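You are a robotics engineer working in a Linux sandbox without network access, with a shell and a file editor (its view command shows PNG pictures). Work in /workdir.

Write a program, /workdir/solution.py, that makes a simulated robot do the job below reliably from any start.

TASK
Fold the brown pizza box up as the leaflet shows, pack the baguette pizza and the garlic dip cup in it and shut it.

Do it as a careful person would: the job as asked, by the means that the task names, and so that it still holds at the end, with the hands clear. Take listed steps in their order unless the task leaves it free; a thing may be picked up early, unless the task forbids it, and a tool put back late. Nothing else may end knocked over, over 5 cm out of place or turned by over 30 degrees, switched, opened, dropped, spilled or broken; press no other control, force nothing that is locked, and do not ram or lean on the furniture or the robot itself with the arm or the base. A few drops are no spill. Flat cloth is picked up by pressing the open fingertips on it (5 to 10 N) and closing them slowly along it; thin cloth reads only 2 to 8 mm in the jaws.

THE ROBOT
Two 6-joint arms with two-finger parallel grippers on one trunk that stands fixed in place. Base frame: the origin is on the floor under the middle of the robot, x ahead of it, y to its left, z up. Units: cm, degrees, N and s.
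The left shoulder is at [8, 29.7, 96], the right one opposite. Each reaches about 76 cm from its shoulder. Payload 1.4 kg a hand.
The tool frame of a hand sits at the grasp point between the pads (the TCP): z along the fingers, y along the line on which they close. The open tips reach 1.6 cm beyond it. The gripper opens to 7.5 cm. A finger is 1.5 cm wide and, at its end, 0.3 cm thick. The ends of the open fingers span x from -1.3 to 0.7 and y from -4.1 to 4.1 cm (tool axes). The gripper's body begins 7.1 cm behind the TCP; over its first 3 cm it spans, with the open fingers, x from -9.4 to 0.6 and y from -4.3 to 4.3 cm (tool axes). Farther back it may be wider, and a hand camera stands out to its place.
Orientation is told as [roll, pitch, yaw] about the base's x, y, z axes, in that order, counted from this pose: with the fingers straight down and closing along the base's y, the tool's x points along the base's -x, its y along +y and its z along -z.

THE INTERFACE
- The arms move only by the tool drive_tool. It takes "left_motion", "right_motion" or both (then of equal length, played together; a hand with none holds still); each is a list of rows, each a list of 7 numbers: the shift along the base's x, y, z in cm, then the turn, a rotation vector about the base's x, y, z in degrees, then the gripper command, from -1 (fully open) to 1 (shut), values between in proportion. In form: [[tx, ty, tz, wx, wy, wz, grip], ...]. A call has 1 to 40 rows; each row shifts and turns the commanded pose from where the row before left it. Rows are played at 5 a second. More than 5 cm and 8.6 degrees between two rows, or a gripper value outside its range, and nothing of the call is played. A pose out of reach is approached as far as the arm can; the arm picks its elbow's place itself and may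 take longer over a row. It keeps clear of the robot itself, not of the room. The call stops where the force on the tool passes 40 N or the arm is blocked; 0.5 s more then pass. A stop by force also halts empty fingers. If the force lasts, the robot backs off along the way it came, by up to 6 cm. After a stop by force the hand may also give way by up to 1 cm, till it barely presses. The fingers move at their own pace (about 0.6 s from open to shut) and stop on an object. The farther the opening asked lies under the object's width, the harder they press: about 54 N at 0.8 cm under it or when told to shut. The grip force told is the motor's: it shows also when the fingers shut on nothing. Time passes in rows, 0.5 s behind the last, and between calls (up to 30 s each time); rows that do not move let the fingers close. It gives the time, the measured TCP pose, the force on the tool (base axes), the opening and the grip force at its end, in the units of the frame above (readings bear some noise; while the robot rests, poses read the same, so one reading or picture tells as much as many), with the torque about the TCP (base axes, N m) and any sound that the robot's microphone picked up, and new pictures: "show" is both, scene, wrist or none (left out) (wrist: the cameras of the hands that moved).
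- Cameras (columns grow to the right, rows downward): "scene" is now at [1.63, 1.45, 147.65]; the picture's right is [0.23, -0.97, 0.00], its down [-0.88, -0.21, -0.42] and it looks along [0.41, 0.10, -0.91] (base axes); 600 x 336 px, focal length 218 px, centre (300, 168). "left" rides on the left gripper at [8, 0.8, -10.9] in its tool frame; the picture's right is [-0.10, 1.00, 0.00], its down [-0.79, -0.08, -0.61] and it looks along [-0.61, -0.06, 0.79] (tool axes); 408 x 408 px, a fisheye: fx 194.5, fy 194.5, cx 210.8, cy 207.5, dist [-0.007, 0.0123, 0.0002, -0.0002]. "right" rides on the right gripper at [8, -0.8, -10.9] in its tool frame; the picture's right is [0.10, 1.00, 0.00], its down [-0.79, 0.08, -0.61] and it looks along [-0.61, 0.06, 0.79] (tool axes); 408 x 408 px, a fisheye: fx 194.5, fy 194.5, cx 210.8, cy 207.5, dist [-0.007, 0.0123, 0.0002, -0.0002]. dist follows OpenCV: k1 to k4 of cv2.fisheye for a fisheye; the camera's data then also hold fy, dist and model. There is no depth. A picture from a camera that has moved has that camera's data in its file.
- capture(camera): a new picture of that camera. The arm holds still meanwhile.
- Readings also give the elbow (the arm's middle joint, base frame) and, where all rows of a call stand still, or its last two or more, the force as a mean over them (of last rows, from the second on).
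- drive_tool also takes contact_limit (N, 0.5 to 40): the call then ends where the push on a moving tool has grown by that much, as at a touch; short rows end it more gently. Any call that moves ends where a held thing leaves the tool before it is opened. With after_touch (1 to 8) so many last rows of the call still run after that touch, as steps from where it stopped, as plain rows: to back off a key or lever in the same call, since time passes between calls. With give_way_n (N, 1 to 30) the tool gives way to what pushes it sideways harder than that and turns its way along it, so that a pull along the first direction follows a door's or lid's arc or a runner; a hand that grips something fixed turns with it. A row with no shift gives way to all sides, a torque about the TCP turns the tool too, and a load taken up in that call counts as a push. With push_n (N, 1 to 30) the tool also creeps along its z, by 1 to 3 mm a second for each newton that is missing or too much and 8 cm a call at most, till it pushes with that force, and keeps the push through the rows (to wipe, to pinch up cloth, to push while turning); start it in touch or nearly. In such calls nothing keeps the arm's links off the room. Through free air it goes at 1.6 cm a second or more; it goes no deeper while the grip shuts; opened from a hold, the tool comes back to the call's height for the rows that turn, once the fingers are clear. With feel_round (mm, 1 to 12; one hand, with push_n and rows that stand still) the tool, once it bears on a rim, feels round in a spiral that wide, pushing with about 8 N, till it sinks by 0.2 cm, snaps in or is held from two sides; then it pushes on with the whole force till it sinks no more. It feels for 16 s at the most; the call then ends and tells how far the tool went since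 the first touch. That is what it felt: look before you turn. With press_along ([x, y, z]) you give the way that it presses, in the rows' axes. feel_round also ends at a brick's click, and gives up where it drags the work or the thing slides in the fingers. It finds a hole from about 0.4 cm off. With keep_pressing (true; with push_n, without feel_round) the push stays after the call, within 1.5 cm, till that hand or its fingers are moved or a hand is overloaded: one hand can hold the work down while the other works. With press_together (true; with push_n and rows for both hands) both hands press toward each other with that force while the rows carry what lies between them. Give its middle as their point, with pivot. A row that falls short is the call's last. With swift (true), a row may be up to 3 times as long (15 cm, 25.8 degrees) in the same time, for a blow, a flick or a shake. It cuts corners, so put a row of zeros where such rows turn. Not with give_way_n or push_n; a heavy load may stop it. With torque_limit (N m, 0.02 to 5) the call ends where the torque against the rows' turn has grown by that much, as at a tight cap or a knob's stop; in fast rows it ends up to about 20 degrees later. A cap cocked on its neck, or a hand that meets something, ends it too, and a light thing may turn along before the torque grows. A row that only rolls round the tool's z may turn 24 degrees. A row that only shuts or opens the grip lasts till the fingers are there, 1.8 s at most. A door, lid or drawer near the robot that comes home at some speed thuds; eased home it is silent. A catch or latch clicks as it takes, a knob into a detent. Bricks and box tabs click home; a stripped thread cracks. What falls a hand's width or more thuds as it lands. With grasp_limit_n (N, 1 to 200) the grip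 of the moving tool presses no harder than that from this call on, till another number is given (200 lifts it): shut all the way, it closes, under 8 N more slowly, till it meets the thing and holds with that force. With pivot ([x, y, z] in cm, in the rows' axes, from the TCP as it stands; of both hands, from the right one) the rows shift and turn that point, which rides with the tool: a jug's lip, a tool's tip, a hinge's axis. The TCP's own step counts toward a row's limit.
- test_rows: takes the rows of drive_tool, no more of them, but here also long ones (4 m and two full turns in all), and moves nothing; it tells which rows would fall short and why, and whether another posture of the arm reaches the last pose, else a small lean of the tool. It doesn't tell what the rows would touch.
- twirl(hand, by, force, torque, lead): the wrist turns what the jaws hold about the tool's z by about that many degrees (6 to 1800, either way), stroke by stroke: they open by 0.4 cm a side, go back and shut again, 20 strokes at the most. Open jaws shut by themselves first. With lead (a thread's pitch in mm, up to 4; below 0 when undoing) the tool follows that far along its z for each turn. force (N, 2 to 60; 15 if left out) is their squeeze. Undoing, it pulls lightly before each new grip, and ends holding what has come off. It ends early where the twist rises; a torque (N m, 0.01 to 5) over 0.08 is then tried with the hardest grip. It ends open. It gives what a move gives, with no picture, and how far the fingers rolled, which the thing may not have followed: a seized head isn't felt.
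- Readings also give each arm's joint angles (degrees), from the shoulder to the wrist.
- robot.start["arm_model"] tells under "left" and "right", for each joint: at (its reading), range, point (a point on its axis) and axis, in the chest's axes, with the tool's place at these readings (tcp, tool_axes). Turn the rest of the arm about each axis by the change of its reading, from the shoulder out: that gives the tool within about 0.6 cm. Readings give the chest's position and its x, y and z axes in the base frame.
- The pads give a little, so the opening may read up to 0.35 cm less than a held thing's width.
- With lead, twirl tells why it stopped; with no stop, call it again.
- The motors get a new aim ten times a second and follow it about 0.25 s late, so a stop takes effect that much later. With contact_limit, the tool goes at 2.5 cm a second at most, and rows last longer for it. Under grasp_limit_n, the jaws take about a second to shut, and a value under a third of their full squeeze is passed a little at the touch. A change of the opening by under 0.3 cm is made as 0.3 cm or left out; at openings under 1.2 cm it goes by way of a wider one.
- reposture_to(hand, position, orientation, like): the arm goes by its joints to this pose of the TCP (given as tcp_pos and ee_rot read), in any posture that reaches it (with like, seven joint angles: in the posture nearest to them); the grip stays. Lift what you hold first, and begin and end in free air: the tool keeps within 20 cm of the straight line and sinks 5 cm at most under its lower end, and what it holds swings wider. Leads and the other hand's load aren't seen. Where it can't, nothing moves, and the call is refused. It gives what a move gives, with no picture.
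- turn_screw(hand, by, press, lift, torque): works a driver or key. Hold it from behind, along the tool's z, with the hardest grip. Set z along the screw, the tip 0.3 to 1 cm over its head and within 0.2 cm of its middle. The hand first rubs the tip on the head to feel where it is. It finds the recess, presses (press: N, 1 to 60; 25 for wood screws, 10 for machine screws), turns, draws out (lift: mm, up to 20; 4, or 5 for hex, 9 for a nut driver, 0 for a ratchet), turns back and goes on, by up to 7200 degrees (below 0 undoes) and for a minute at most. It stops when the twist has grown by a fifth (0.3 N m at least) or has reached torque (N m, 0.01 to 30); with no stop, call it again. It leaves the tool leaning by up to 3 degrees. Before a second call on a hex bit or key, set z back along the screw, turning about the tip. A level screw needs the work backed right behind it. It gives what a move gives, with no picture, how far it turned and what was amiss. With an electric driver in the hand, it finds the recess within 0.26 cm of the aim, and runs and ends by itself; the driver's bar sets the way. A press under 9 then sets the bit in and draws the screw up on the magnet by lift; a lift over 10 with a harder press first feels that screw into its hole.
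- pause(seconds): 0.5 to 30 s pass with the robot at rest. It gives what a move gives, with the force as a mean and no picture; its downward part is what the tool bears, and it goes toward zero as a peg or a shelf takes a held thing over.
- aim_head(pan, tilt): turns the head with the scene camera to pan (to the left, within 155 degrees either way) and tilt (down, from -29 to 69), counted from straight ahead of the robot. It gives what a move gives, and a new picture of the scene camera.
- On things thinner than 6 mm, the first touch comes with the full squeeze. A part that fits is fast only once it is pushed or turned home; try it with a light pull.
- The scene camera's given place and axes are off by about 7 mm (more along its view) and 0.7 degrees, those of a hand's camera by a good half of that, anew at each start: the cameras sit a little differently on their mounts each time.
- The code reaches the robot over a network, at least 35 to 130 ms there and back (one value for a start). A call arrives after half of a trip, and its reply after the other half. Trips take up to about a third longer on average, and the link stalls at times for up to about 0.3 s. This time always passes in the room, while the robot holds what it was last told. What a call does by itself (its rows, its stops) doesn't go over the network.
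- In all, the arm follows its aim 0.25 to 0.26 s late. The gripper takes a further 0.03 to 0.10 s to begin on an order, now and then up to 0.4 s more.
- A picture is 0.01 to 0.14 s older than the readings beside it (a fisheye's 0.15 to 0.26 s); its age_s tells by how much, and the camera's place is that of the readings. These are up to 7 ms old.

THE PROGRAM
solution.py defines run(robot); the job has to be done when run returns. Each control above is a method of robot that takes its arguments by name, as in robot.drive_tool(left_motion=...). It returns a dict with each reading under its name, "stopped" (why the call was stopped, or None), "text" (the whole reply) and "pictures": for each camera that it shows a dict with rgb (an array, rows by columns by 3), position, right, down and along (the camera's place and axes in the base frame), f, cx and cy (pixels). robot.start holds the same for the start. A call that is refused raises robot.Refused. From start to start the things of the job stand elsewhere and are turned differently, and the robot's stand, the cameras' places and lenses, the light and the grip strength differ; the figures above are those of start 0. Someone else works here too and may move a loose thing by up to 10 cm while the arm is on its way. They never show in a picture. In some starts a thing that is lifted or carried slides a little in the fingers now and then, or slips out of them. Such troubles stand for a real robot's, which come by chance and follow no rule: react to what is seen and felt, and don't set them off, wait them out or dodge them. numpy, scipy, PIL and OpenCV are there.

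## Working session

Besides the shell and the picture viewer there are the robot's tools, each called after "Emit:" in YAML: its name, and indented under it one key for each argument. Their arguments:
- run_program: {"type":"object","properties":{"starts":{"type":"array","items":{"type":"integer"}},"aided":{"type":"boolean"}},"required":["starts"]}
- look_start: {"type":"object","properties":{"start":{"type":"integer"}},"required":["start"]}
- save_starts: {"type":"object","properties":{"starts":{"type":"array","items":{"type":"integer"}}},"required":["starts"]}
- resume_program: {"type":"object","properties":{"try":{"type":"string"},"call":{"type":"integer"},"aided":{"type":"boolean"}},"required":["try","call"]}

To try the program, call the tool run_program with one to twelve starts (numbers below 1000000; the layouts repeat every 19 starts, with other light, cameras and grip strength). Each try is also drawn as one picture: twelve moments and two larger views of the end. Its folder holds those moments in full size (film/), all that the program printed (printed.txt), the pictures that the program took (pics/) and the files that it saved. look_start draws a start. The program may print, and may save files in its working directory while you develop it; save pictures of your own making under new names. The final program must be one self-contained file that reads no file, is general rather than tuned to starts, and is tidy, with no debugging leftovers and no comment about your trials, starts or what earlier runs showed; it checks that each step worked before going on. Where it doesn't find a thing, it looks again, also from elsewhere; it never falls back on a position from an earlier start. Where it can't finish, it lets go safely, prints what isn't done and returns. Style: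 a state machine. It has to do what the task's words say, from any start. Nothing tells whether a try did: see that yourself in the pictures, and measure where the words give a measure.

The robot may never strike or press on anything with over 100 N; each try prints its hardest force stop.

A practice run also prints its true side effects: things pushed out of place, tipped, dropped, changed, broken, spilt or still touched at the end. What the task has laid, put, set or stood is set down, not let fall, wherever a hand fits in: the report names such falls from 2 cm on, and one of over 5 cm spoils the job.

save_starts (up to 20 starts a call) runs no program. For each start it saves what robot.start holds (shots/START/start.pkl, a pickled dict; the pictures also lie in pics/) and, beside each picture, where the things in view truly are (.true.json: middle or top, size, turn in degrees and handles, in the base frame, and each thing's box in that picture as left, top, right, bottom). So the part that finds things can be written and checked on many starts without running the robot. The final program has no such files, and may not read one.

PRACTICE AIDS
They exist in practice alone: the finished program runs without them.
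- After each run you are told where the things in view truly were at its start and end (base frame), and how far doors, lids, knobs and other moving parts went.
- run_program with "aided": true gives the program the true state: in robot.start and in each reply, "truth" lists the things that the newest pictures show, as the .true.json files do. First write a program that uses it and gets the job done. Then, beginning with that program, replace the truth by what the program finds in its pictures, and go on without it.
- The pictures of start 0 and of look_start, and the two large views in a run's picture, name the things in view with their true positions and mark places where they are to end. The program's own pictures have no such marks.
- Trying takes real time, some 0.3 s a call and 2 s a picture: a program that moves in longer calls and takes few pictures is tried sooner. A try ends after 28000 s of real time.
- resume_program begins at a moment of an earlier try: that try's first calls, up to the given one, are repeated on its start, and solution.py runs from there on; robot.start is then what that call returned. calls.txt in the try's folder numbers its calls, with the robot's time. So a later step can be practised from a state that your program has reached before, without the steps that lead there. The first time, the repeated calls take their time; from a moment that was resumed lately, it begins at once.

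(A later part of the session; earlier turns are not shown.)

```bash
cd /workdir && wc -l src/*.py && awk 'length>120 {print FILENAME": "FNR": "length}' src/*.py
```

```text
    74 src/a_head.py
   240 src/b_arm.py
   153 src/c_box.py
   371 src/d_sight.py
   117 src/e_bench.py
   246 src/f_moves.py
   113 src/g_fold.py
    66 src/h_ears.py
    98 src/i_front.py
   224 src/j_lid.py
    52 src/k_food.py
   106 src/l_layout.py
   340 src/m_work.py
   356 src/n_folder.py
   146 src/p_job.py
  2702 total
src/b_arm.py: 79: 123
src/c_box.py: 138: 128
src/d_sight.py: 122: 128
src/d_sight.py: 148: 123
src/d_sight.py: 231: 125
src/d_sight.py: 245: 122
src/d_sight.py: 277: 128
src/d_sight.py: 281: 130
src/d_sight.py: 324: 121
src/e_bench.py: 35: 123
src/e_bench.py: 48: 126
src/e_bench.py: 56: 121
src/e_bench.py: 80: 127
src/e_bench.py: 112: 124
src/e_bench.py: 115: 128
src/f_moves.py: 9: 123
src/f_moves.py: 48: 123
src/f_moves.py: 59: 128
src/f_moves.py: 112: 130
src/f_moves.py: 122: 124
src/f_moves.py: 158: 127
src/f_moves.py: 224: 121
src/g_fold.py: 89: 126
src/g_fold.py: 99: 121
src/i_front.py: 53: 123
src/i_front.py: 60: 129
src/i_front.py: 69: 129
src/j_lid.py: 31: 123
src/j_lid.py: 76: 126
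src/j_lid.py: 91: 129
src/j_lid.py: 147: 123
src/j_lid.py: 152: 130
src/j_lid.py: 173: 121
src/k_food.py: 39: 126
src/k_food.py: 40: 130
src/l_layout.py: 26: 123
src/l_layout.py: 41: 124
src/l_layout.py: 66: 129
src/l_layout.py: 67: 123
src/l_layout.py: 71: 125
src/l_layout.py: 75: 130
src/m_work.py: 72: 127
src/m_work.py: 100: 128
src/m_work.py: 152: 123
src/m_work.py: 176: 123
src/m_work.py: 178: 125
src/m_work.py: 270: 122
src/m_work.py: 271: 123
src/m_work.py: 272: 127
src/m_work.py: 273: 124
src/m_work.py: 302: 129
src/n_folder.py: 22: 122
src/n_folder.py: 25: 124
src/n_folder.py: 28: 122
src/n_folder.py: 133: 129
src/n_folder.py: 164: 126
src/n_folder.py: 167: 123
src/n_folder.py: 202: 121
src/n_folder.py: 213: 125
src/n_folder.py: 251: 124
src/n_folder.py: 259: 123
src/n_folder.py: 308: 122
src/n_folder.py: 311: 128
src/n_folder.py: 325: 130
src/n_folder.py: 351: 125
src/p_job.py: 5: 126
src/p_job.py: 61: 129
```

```bash
cd /workdir && cat src/a_head.py src/b_arm.py
```

```text
"""Folds the pizza box, packs the baguette and the dip cup, and shuts the lid.

Lengths are in cm, angles in degrees, forces in N. A pose is a 4x4 matrix.
The box's frame: u across the box, v from the front wall to the lid, z up from the table.
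"""
from collections import Counter, namedtuple
from contextlib import suppress
from functools import cache, cached_property

import cv2
import numpy as np
from scipy.ndimage import map_coordinates
from scipy.spatial.distance import cdist
from scipy.spatial.transform import Rotation

HANDS = ('left', 'right')
X, Y, Z = np.eye(3)


def turn(axis, degrees):
    axis = np.asarray(axis, float)
    x, y, z = axis / np.linalg.norm(axis)
    K = np.array([[0, -z, y], [z, 0, -x], [-y, x, 0]])
    return np.eye(3) + sin(degrees) * K + (1 - cos(degrees)) * K @ K


def sin(degrees):
    return np.sin(np.radians(degrees))


def cos(degrees):
    return np.cos(np.radians(degrees))


def atan(y, x):
    return np.degrees(np.arctan2(y, x))


def unit(v):
    return v / (np.linalg.norm(v, axis=-1, keepdims=True) + 1e-12)


def cross(a, b):
    return np.array([a[1] * b[2] - a[2] * b[1], a[2] * b[0] - a[0] * b[2], a[0] * b[1] - a[1] * b[0]])


def frame(R, p):
    T = np.eye(4)
    T[:3, :3], T[:3, 3] = R, p
    return T


def inverse(T):
    return frame(T[:3, :3].T, -T[:3, :3].T @ T[:3, 3])


def place(T, points):
    return np.asarray(points, float) @ T[:3, :3].T + T[:3, 3]


def nudge(x):
    """The small move of a rotation vector x[:3] and a shift x[3:]."""
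    return frame(Rotation.from_rotvec(x[:3], degrees=True).as_matrix(), x[3:6])


def step_between(A, B):
    """Shift and rotation vector, in the outer axes, that lead from pose A to pose B."""
    return np.r_[B[:3, 3] - A[:3, 3], Rotation.from_matrix(B[:3, :3] @ A[:3, :3].T).as_rotvec(degrees=True)]


def apart(A, B):
    """Distance and angle between two poses."""
    step = step_between(A, B)
    return np.linalg.norm(step[:3]), np.linalg.norm(step[3:])

# ---------------------------------------------------------------- the arms

SHOULDER = {'left': np.array([6., 30., 96.]), 'right': np.array([6., -30., 96.])}
UPPER, FORE, FORE_BEND, WRIST, HAND_LEN, HAND_OFF = 26.4, 25.22, 13.76, 7.4, 16.62, 4.41
JOINT_STIFFNESS = np.radians([80., 80, 80, 10, 10, 10])  # N m per degree
TIP, OPEN = 1.6, 7.5
FINGERS_DOWN = np.diag([-1., 1, -1])
CAMERA_AT = np.array([8., 0, -10.9])
SHUT_FINGERS = np.array([(x, s * (.3 + .28 * up), -up) for up in np.arange(0, 4.5, .25)
                         for x in np.linspace(.6, -.6 - .9 * up, 4) for s in (-1, 1)])  # their hull, from the tip
Links = namedtuple('Links', 'tool axes points')


def other(hand):
    return HANDS[hand == 'left']


def joints_of(hand, T):
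    """The six joint angles for a tool pose; out of reach, the arm is stretched."""
    R = T[:3, :3]
    W = T[:3, 3] - R @ [HAND_OFF, 0, HAND_LEN] - SHOULDER[hand]
    q1 = atan(W[1], W[0])
    out, side = np.array([cos(q1), sin(q1), 0]), np.array([-sin(q1), cos(q1), 0])
    across = R[:, 2] @ side
    d = unit(R[:, 2] - across * side)
    k = cross(d, side)
    J = W - WRIST * d - 2 * out
    span = np.hypot(J @ out, J[2])
    bend = np.degrees(np.arccos(np.clip((span ** 2 - UPPER ** 2 - FORE ** 2) / (2 * UPPER * FORE), -1, 1)))
    q2 = atan(J @ out, J[2]) - atan(FORE * sin(bend), UPPER + FORE * cos(bend))
    q3 = bend + FORE_BEND
    q4 = 180 - atan(d @ out, -d[2]) - q2 - q3
    q5 = np.degrees(np.arcsin(np.clip(across, -1, 1)))
    q6 = atan(R[:, 1] @ k, -R[:, 0] @ k)
    return np.array([q1, q2, q3, q4, q5, q6])


def leeway(q):
    """The least margin to a joint's limit or to the stretched elbow."""
    return min(q[2] - FORE_BEND - 8, 175 - q[2], 88 - abs(q[3]), 88 - abs(q[4]), 118 - abs(q[5]))


def links_of(hand, q):
    """The tool pose and the joints' axes at these joint angles."""
    out, side = np.array([cos(q[0]), sin(q[0]), 0]), np.array([-sin(q[0]), cos(q[0]), 0])
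    fore, pitch = q[1] + q[2] - FORE_BEND, 180 - q[1] - q[2] - q[3]
    S = SHOULDER[hand] + 2 * out
    E = S + UPPER * (sin(q[1]) * out + cos(q[1]) * Z)
    J = E + FORE * (sin(fore) * out + cos(fore) * Z)
    d = sin(pitch) * out - cos(pitch) * Z
    W, k = J + WRIST * d, cross(d, side)
    z = cos(q[4]) * d + sin(q[4]) * side
    x = -cos(q[5]) * k + sin(q[5]) * cross(k, z)
    tool = frame(np.array([x, cross(z, x), z]).T, W + HAND_OFF * x + HAND_LEN * z)
    return Links(tool, np.array([Z, side, side, side, k, z]), np.array([SHOULDER[hand], S, E, J, W, W]))


def torques(links, force, at):
    return (np.cross(at - links.points, force) * links.axes).sum(1) / 100


def weight_torques(links):
    _, S, E, J, W, _ = links.points
    total = np.zeros(6)
    for weight, at, carried_by in ((10, place(links.tool, [-3.5, 0, -12]), 6), (4, W, 4),
                                   (10, (E + 2 * J) / 3, 3), (15, (S + 2 * E) / 3, 2)):
        total[:carried_by] += torques(links, -weight * Z, at)[:carried_by]
    return total


class Arm:
    """Relates where the tool is read to where it truly is.

    The errors are six joint offsets, the mount's tilt (2) and shift (3), the give of the elbow and of the
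    wrist under load, the turn (3) and shift (3) of the camera, and six offsets that hold only near one posture.
    """
    USUAL = np.r_[np.zeros(11), .2, .45, np.zeros(12)]
    SPREAD = np.r_[1, 1.5, 1.5, 3, 2, 2, 1, 1, 1, .7, .5, .15, .25, .35, .35, .35, .25, .25, .45, .15, .15, .2, .4, .4, .4]
    CAMERA, PASSING = slice(13, 19), slice(19, 25)

    def __init__(self, hand):
        self.hand = hand
        self.errors = self.USUAL.copy()

    def _mount(self, errors):
        S = SHOULDER[self.hand]
        return frame(np.eye(3), S) @ nudge(np.r_[errors[6:8], 0, errors[8:11]]) @ frame(np.eye(3), -S)

    @staticmethod
    def _give(errors):
        return np.array([0, 0, errors[11], errors[12], errors[12], errors[12]])

    def true_pose(self, read, load=0., errors=None):
        errors = self.errors if errors is None else errors
        q = joints_of(self.hand, read)
        links = links_of(self.hand, q)
        sag = self._give(errors) * (weight_torques(links) + load)
        bent = links_of(self.hand, q + errors[:6] + errors[self.PASSING] + sag).tool
        return self._mount(errors) @ bent @ inverse(links.tool) @ read

    def command(self, T, force=None, at=None):
        """Joint angles to ask for so that the tool is truly at T and exerts `force` at the point `at`."""
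        back = inverse(self._mount(self.errors))
        q = joints_of(self.hand, back @ T)
        links, give = links_of(self.hand, q), self._give(self.errors)
        q = q - self.errors[:6] - self.errors[self.PASSING] - give * weight_torques(links)
        if force is not None:
            q = q + torques(links, force, place(back, at)) * (1 / JOINT_STIFFNESS + give)
        return q


def placed_balls(pose, balls):
    return np.c_[place(pose, balls[:, :3]), balls[:, 3]]


def hand_balls(width):
    """Spheres (x, y, z, radius) in the tool's frame that cover the gripper and its camera."""
    balls = [(x, y, -7.8, 1.3) for x in (-8.2, -5.7, -3.1, -.5) for y in (-3.2, -1.1, 1.1, 3.2)]
    balls += [(-4.4, 0, z, 3.2) for z in (-10.5, -13, -15.5)]
    balls += [(x, 0, -12, .9) for x in (0, 1.5, 3, 4.5, 6)] + [(8.6, 0, -11.8, 2.2)]
    finger = ((-.7, 1.1, -5.8, 1.4), (-3, 1.1, -5.8, 1.4), (-5.3, 1.1, -5.8, 1.4), (-7.8, 1.1, -6.2, 1.5),
              (-.4, .8, -3.4, 1), (-2.2, .8, -3.4, 1), (-4, .7, -3.6, .9), (-.2, .5, -1.6, .7),
              (-1.4, .5, -1.6, .7), (-2.5, .5, -1.9, .6), (0, .3, -.2, .5), (-1.2, .3, -.2, .5), (0, .15, 1.1, .4))
    balls += [(x, s * (width / 2 + y), z, r) for s in (-1, 1) for x, y, z, r in finger]
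    return np.array(balls)


def arm_balls(hand, q, width):
    """Spheres over the hand and wrist, and spheres over the upper arm and forearm."""
    links = links_of(hand, q)
    _, S, E, J, W, _ = links.points
    side, k = links.axes[1], links.axes[4]
    wrist = [[*(J + 1.5 * side), 4], [*(J - 1.5 * side), 4], [*(W + 3.5 * k), 3.8], [*(W + 8 * k), 4.2], [*W, 3.6]]
    knee = E + 6 * (sin(q[1] + q[2] - 90) * cross(side, Z) + cos(q[1] + q[2] - 90) * Z)
    t = np.linspace(0, 1, 6)[:, None]
    return (np.vstack([placed_balls(links.tool, hand_balls(width)), wrist]),
            np.vstack([np.c_[S + t * (E - S), 4.5 + 1.5 * t], np.c_[knee + t * (J - knee), 5.2 - 1.4 * t]]))


def body_gap(hand, q, width):
    """How far the hand is from the zone that the robot keeps free round its platform, mast and upper arm."""
    balls, arm = arm_balls(hand, q, width)
    platform = np.hypot(np.maximum(balls[:, 0] - 16.5, 0), np.maximum(balls[:, 2] - 89, 0))
    mast = np.hypot(balls[:, 0], balls[:, 1]) - 13
    return min((np.minimum(platform, mast) - balls[:, 3]).min(), gap(balls[:-5], arm[:6])) - .9


def gap(A, B):
    return (cdist(A[:, :3], B[:, :3]) - A[:, None, 3] - B[None, :, 3]).min(initial=99.)


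Goal = namedtuple('Goal', 'pose width force at', defaults=[None] * 4)


class Body:
    """Drives the two arms to true poses and keeps the newest readings."""

    def __init__(self, robot):
        self.robot, self.reading = robot, robot.start
        self.arms = {hand: Arm(hand) for hand in HANDS}
        self.aim = {hand: self.read_pose(hand) for hand in HANDS}
        self.opening = {hand: min(self.width(hand), OPEN) for hand in HANDS}
        self.clicks = 0

    def read_pose(self, hand):
        R = Rotation.from_euler('xyz', self.reading[hand + '_ee_rot'], degrees=True).as_matrix()
        return frame(R @ FINGERS_DOWN, self.reading[hand + '_tcp_pos'])

    def load(self, hand):
        return (joints_of(hand, self.read_pose(hand)) - joints_of(hand, self.aim[hand])) * JOINT_STIFFNESS

    def pose(self, hand):
        return self.arms[hand].true_pose(self.read_pose(hand), self.load(hand))

    def joints(self, hand):
        return joints_of(hand, self.pose(hand))

    def balls(self, hand):
        return np.vstack(arm_balls(hand, self.joints(hand), self.width(hand)))

    def width(self, hand):
        return self.reading[hand + '_gripper_width']

    def squeeze(self, hand):
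        return self.reading[hand + '_grasp_force']

    def _row(self, hand, step):
        return [*map(float, step), float(np.clip(1 - 2 * self.opening[hand] / OPEN, -1, 1))]

    def _rows_to(self, hand, aim, speed, spin):
        step = step_between(self.aim[hand], aim)
        n = int(max(np.linalg.norm(step[:3]) / speed, np.linalg.norm(step[3:]) / spin)) + 1
        self.aim[hand] = aim
        return [self._row(hand, step / n)] * n

    def _play(self, hand, rows, **options):
        """Tells whether all the rows were played."""
        for first in range(0, len(rows), 40):
            self.reading = self.robot.drive_tool(**{hand + '_motion': rows[first:first + 40]}, **options)
            self._listen()
            short = HANDS if self.reading['stopped'] else [hand] * (hand + ' hand out of reach' in self.reading['text'])
            self.aim.update({each: self.read_pose(each) for each in short})
            if short:
                return False
        return True

    def move(self, hand, *goals, speed=2., spin=7., wait=0, **options):
        """Takes the hand through the goals, and tells whether it got to the last."""
        rows, idle, braced = [], other(hand), self.aim[other(hand)]
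        for goal in goals:
            if goal.width is not None:
                self.opening[hand] = goal.width
            aim = self.aim[hand]
            if goal.pose is not None:
                aim = links_of(hand, self.arms[hand].command(goal.pose, goal.force, goal.at)).tool
            rows += self._rows_to(hand, aim, speed, spin)
        if self._play(hand, rows + [self._row(hand, np.zeros(6))] * wait, **options):
            return True
        if apart(self.aim[idle], braced)[0] > .7:  # a stop slackens the other arm too
            self._play(idle, self._rows_to(idle, braced, 1., 4.))
        return False

    def strayed(self, hand):
        """In free air: tells whether the tool rests off its aim, and then counts on from where it is."""
        shift, spin = apart(self.aim[hand], self.read_pose(hand))
        if shift < .7 and spin < 2.2:
            return False
        self.aim[hand] = self.read_pose(hand)
        return True

    def pause(self, seconds):
        self.reading = self.robot.pause(seconds=seconds)
        self._listen()

    def _listen(self):
        self.clicks += sum(line.count('click') for line in self.reading['text'].split('\n') if line.startswith('heard'))

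    def aim_head(self, pan, tilt):
        self.reading = self.robot.aim_head(pan=pan, tilt=tilt)
```

```bash
cd /workdir && cat src/c_box.py src/e_bench.py
```

```text
# ---------------------------------------------------------------- the box and the bench

CARD = .3
NOTHING = np.zeros((0, 4))
Panel = namedtuple('Panel', 'parent crease axis outline')


def _mirrored(points):
    return [(-u, v) for u, v in points[::-1]]


def _whole(half):
    return half + _mirrored(half)


def _cut_pattern():
    """Each panel with its parent, a point on its crease, the axis of its fold and its outline in the flat blank."""
    panels = {
        'base': Panel(None, None, None, _whole([(9.05, -9.55), (9.05, 9.55)])),
        'front': Panel('base', (0, -9.55), (-1, 0), _whole([(9.05, -13.87), (9.05, -9.55)])),
        'top': Panel('front', (0, -13.87), (-1, 0), _whole([(8.7, -14.55), (8.7, -13.87)])),
        'inner': Panel('top', (0, -14.55), (-1, 0), _whole(
            [(3.3, -18.53), (3.6, -18.83), (6.4, -18.83), (6.7, -18.53), (8.4, -18.53), (8.7, -14.55)])),
        'back': Panel('base', (0, 9.55), (1, 0), _whole([(9.05, 9.55), (9.05, 13.87)])),
        'lid': Panel('back', (0, 13.87), (1, 0), _whole([(8.58, 13.87), (8.58, 32.)])),
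        'flap': Panel('lid', (0, 32.), (1, 0), _whole([(7.95, 32.), (6.85, 35.35)]))}
    for s, tag in ((1, '+'), (-1, '-')):
        put = list if s > 0 else _mirrored
        panels['side' + tag] = Panel('base', (9.05 * s, 0), (0, -s), put(
            [(9.05, -9.22), (13.35, -9.22), (13.35, 9.22), (9.05, 9.22)]))
        panels['fear' + tag] = Panel('side' + tag, (0, -9.22), (-1, 0), put(
            [(9.33, -14.67), (12.1, -14.67), (13.08, -12.7), (13.08, -9.22), (9.33, -9.22)]))
        panels['bear' + tag] = Panel('side' + tag, (0, 9.22), (1, 0), put(
            [(9.33, 9.22), (13.08, 9.22), (13.08, 12.2), (12.1, 14.09), (9.33, 14.09)]))
        panels['wing' + tag] = Panel('lid', (8.58 * s, 0), (0, -s), put(
            [(8.58, 14.4), (9.8, 15.05), (10.8, 16.2), (11.93, 18.25), (11.93, 29.85), (8.58, 31.2)]))
    return panels


PANELS = _cut_pattern()
HINGES = [name for name in PANELS if name != 'base']
EARS = ('fear+', 'fear-', 'bear+', 'bear-')
FRONT = ('front', 'top', 'inner', 'fear+', 'fear-')
LID = ('back', 'lid', 'flap', 'wing+', 'wing-')


def panel_frames(angles):
    """For each panel the move from the flat blank to its folded place, in the box's frame."""
    frames = {'base': np.eye(4)}
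    for name in HINGES:
        panel = PANELS[name]
        R, at = turn([*panel.axis, 0], angles[name]), np.array([*panel.crease, CARD / 2])
        frames[name] = frames[panel.parent] @ frame(R, at - R @ at)
    return frames


def _along_rim(outline, pitch, margin):
    """Points along a panel's outline, each with the outward direction."""
    rim = np.array(outline, float)
    for a, b in zip(rim, np.roll(rim, -1, 0)):
        length, along = np.linalg.norm(b - a), unit(b - a)
        outward = np.array([along[1], -along[0]])
        outward *= -1 if cv2.pointPolygonTest(np.float32(rim), tuple((a + b) / 2 + .05 * outward), False) > 0 else 1
        for t in np.arange(margin, length - margin, pitch):
            yield a + t * along, outward


def _scatter(outline, pitch=1.2):
    """Points over a panel's mid-plane and along its rim."""
    points = [point for point, _ in _along_rim(outline, pitch, 0)]
    (u0, v0), (u1, v1) = np.min(outline, 0), np.max(outline, 0)
    points += [(u, v) for u in np.arange(u0, u1, pitch) for v in np.arange(v0, v1, pitch)
               if cv2.pointPolygonTest(np.float32(outline), (u, v), True) > .4]
    return np.c_[points, np.full(len(points), CARD / 2)]


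def _panel_map():
    """The flat blank drawn at 20 cells a cm; each cell holds its panel's number."""
    cells = np.full((1600, 1600), -1, np.int32)
    for k, panel in enumerate(PANELS.values()):
        cv2.fillPoly(cells, [np.int32(np.round(np.array(panel.outline) * 20 + 800))], k)
    return cells


SCATTER = {name: _scatter(panel.outline) for name, panel in PANELS.items()}
PANEL_MAP = _panel_map()


def panel_at(points):
    cells = np.clip(np.round(points[..., :2] * 20 + 800), 0, 1599).astype(int)
    return PANEL_MAP[cells[..., 1], cells[..., 0]]


def ears_of(side):
    return [ear for ear in EARS if PANELS[ear].parent == side]


def over_floor(box, pose):
    return abs((inverse(box) @ pose)[:2, 3]).max() < 9


class Scene:
    """What is known of the bench and the things on it."""

    def __init__(self):
        self.table = 74.
        self.box = None
        self.angles = dict.fromkeys(HINGES, 0.)
        self.front_edge = self.right_edge = None
        self.clutter = NOTHING
        self.food, self.packed = {}, set()

    def loose(self):
        return [name for name in sorted(self.food) if name not in self.packed]

    def within_edges(self, points):
        """How far these points lie within the table's edges."""
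        return (np.atleast_2d(points)[:, :2] - [self.front_edge, self.right_edge]).min()

    def opened(self):
        """How far the back wall and the lid are bent together; shut, it is 180."""
        return self.angles['back'] + self.angles['lid']

    def box_points(self, without=()):
        frames = panel_frames(self.angles)
        return np.vstack([place(frames[name], SCATTER[name]) for name in PANELS if name not in without])

    def box_balls(self, without=()):
        """Spheres over the parts of the box that stand off the table."""
        points = self.box_points(without)
        points = points[points[:, 2] > .7]
        return np.c_[place(self.box, points), np.full(len(points), CARD / 2)]

    def lid_balls(self, *openings):
        """Spheres over the lid as it stands when opened by each of these angles."""
        points = np.vstack([place(frames[name], SCATTER[name][::2]) for opened in openings for name in LID[1:]
                            for frames in [panel_frames({**self.angles, 'back': min(opened, 90), 'lid': max(opened - 90, 0)})]])
        return np.c_[place(self.box, points), np.full(len(points), .3)]

    def food_balls(self, without=()):
        balls = [placed_balls(pose, FOOD[name].balls) for name, pose in self.food.items() if name not in without]
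        return np.vstack([NOTHING, *balls])

    def obstacles(self, without=()):
        return np.vstack([self.box_balls(without), self.food_balls(without), self.clutter])


Food = namedtuple('Food', 'length width height grip squeeze coloured balls')
FOOD = {'baguette': Food(length=15., width=5.2, height=2.6, grip=4.3, squeeze=3., coloured=(1.9, 2.6),
                         balls=np.array([(x, y, 1.3, 1.5) for x in np.linspace(-6, 6, 9) for y in (-1.2, 1.2)])),
        'cup': Food(length=5.4, width=5.4, height=2.9, grip=4.8, squeeze=5., coloured=(2.8, 2.9),
                    balls=np.array([(1.4 * cos(a), 1.4 * sin(a), 1.8, 1.5) for a in range(0, 360, 60)]))}


# ---------------------------------------------------------------- finding the food, the table's edges and the clutter

class TopView:
    """A picture redrawn on a level plane; rows run along the base's x and columns along its y."""

    def __init__(self, sight, shot, level, low, high, cell):
        self.low, self.cell, self.camera = np.array(low, float), cell, sight.camera(shot)
        x, y = np.mgrid[low[0]:high[0]:cell, low[1]:high[1]:cell]
        self.points = np.stack([x, y, np.full(x.shape, level)], -1)
        self.pixels = shot.view.project(self.camera, self.points)

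    def of(self, image):
        return np.float32(sample(np.float32(image), self.pixels))

    def spot(self, row, column):
        return self.low + self.cell * np.array([row, column])

    def hidden(self, balls, margin):
        near = self.points[::4, ::4]
        hidden = behind(balls, self.camera[:3, 3], near.reshape(-1, 3), margin).reshape(near.shape[:2])
        return np.kron(hidden, np.ones((4, 4), bool))[:self.points.shape[0], :self.points.shape[1]]


def food_colour(view, name):
    """How much each pixel looks like this food, from 0 to 1."""
    red, blue = view.tint[..., 0], view.tint[..., 2]
    if name == 'cup':
        return np.clip((np.minimum(red + .07, blue) - .04) / .07, 0, 1)
    return np.clip(np.maximum((red - .2) / .1, (-blue - .32) / .08), 0, 1)


def food_template(food, yaw, cell, slant):
    """Positive over the food's outline as seen at this slant, negative in a band round it; the positive part sums to 1."""
    n = int((food.length / 2 + 2) / cell)
    outside = np.inf
    for rise in np.linspace(*food.coloured, 3) - np.mean(food.coloured):
        x, y = np.mgrid[-n:n + 1, -n:n + 1] * cell - rise * slant[:, None, None]
        along, across = x * cos(yaw) + y * sin(yaw), y * cos(yaw) - x * sin(yaw)
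        beyond = np.maximum(abs(along) - (food.length - food.width) / 2, 0)
        outside = np.minimum(outside, np.hypot(beyond, across) - food.width / 2)
    template = np.clip(-(outside + .15) / .6, -1, 1) * np.clip((1.2 - outside) / .3, 0, 1)
    return np.float32(template / template[template > 0].sum())


def find_food(sight, shot, name, foot, near=None):
    """The pose of this food with its foot at that height, if the picture shows it; it is turned most like the pose `near`."""
    food, level = FOOD[name], foot + np.mean(FOOD[name].coloured)
    colour = food_colour(shot.view, name) * shot.view.clear
    low, high = ((15, -50), (85, 70)) if near is None else (near[:2, 3] - 22, near[:2, 3] + 22)
    yaw, slant = 0., np.zeros(2)
    for cell, turns in ((.4, np.arange(0, 180, 6.)), (.12, np.arange(-7.5, 8, 1.5))):
        top = TopView(sight, shot, level, low, high, cell)
        image, yaws = top.of(2 * colour - shot.view.clear), yaw + turns * (food.length > food.width)
        scores = np.array([cv2.filter2D(image, -1, food_template(food, yaw, cell, slant), borderType=cv2.BORDER_CONSTANT)
                           for yaw in np.unique(yaws)])
        k, *best = np.unravel_index(scores.argmax(), scores.shape)
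        yaw, spot = yaws[k], top.spot(*best)
        slant = (spot - top.camera[:2, 3]) / (top.camera[2, 3] - level)
        low, high = spot - food.length / 2 - 3, spot + food.length / 2 + 3
    filled = cv2.filter2D(top.of(colour), -1, np.maximum(food_template(food, yaw, cell, slant), 0))[tuple(best)]
    if near is not None:
        before = atan(near[1, 0], near[0, 0])
        yaw = before + ((yaw - before + 90) % 180 - 90) * (food.length > food.width)
    return frame(turn(Z, yaw), [*spot, foot]) if filled > .5 and scores.max() > .55 else None


def first_line(steps, usable, start, default):
    """Going down the rows from `start`, the first one along which a brightness step runs."""
    strength = np.array([np.percentile(row[ok], 40) if ok.sum() > 25 else 0 for row, ok in zip(abs(steps), usable)])
    for row in range(start, 2, -1):
        if strength[row] > max(.012, 5 * np.median(abs(steps[usable]))):
            return row - 3 + np.argmax(strength[row - 3:row + 1])
    return max(default, 0)


def fence(points, eye, standing):
    """Spots along the rectangle round these points whose near or right side fits them best."""
    R = min((turn(Z, yaw)[:2, :2] for yaw in range(-30, 31, 2)), key=lambda R: min((points @ R).mean(0) - (points @ R).min(0)))
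    points, eye = points @ R, eye @ R
    if standing:  # its upper parts only seem to lie far behind its foot
        depth = .65 * points[:, :1].min() + .35 * points[:, :1]
        points = eye + (points - eye) * (depth - eye[0]) / (points[:, :1] - eye[0])
    (x0, y0), (x1, y1) = points.min(0), points.max(0) + [10 * standing, 0]
    return np.array([point for point, _ in _along_rim([(x0, y0), (x1, y0), (x1, y1), (x0, y1)], 3, 0)]) @ R.T


def map_bench(sight, shot):
    """Finds the table's front and right edges, and puts spheres round the other things on it."""
    scene, view, cell = sight.scene, shot.view, .5
    top = TopView(sight, shot, scene.table, (14, -50), (88, 80), cell)
    x, y = top.points[..., 0], top.points[..., 1]
    on_box = cv2.dilate(np.uint8(panel_at(place(inverse(scene.box), top.points)) >= 0), np.ones((9, 9)))
    bare = (on_box == 0) & ~top.hidden(shot.hiding, 1) & (top.of(view.inside) > .9)
    for ball in scene.food_balls():
        bare &= np.hypot(x - ball[0] - .7, y - ball[1]) > ball[3] + 3.2
    light = blur(top.of(view.light), .8)
    rightmost = min([scene.box[1, 3] - 12] + [pose[1, 3] - 1 for pose in scene.food.values()])
    row, column = np.int32(([scene.box[0, 3] - 4, rightmost] - top.low) / cell)
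    right = first_line(np.gradient(light, axis=1).T, (bare & (x > x[row, 0]) & (x < 75)).T, column, column - 4)
    front = first_line(np.gradient(light, axis=0), bare & (y > y[0, right]) & (y < 60), row, row - 14)
    scene.front_edge, scene.right_edge = top.spot(front, right)

    bare &= (x > scene.front_edge + 5) & (y > scene.right_edge + 3)
    marks, printed = bare & (top.of(view.busy) > .05), bare & (top.of(view.card) > .6)
    count, things = cv2.connectedComponents(cv2.dilate(np.uint8(marks), np.ones((25, 25))))
    balls = [NOTHING]
    for k in range(1, count):
        if (marks & (things == k)).sum() * cell ** 2 > 20:
            # The leaflet has brown drawings, stands at the back and leans away.
            standing = (printed & (things == k)).sum() * cell ** 2 > 20 and np.percentile(x[marks & (things == k)], 10) > 48
            spots = fence(top.points[marks & (things == k)][:, :2], top.camera[:2, 3], standing)
            for height in np.arange(1, 28 if standing else 5, 3.):
                balls.append(np.c_[spots + [.45 * height * standing, 0], np.tile([scene.table + height, 2.5], (len(spots), 1))])
    scene.clutter = np.vstack(balls)
    scene.clutter = scene.clutter[scene.clutter[:, 0] < 80]
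```

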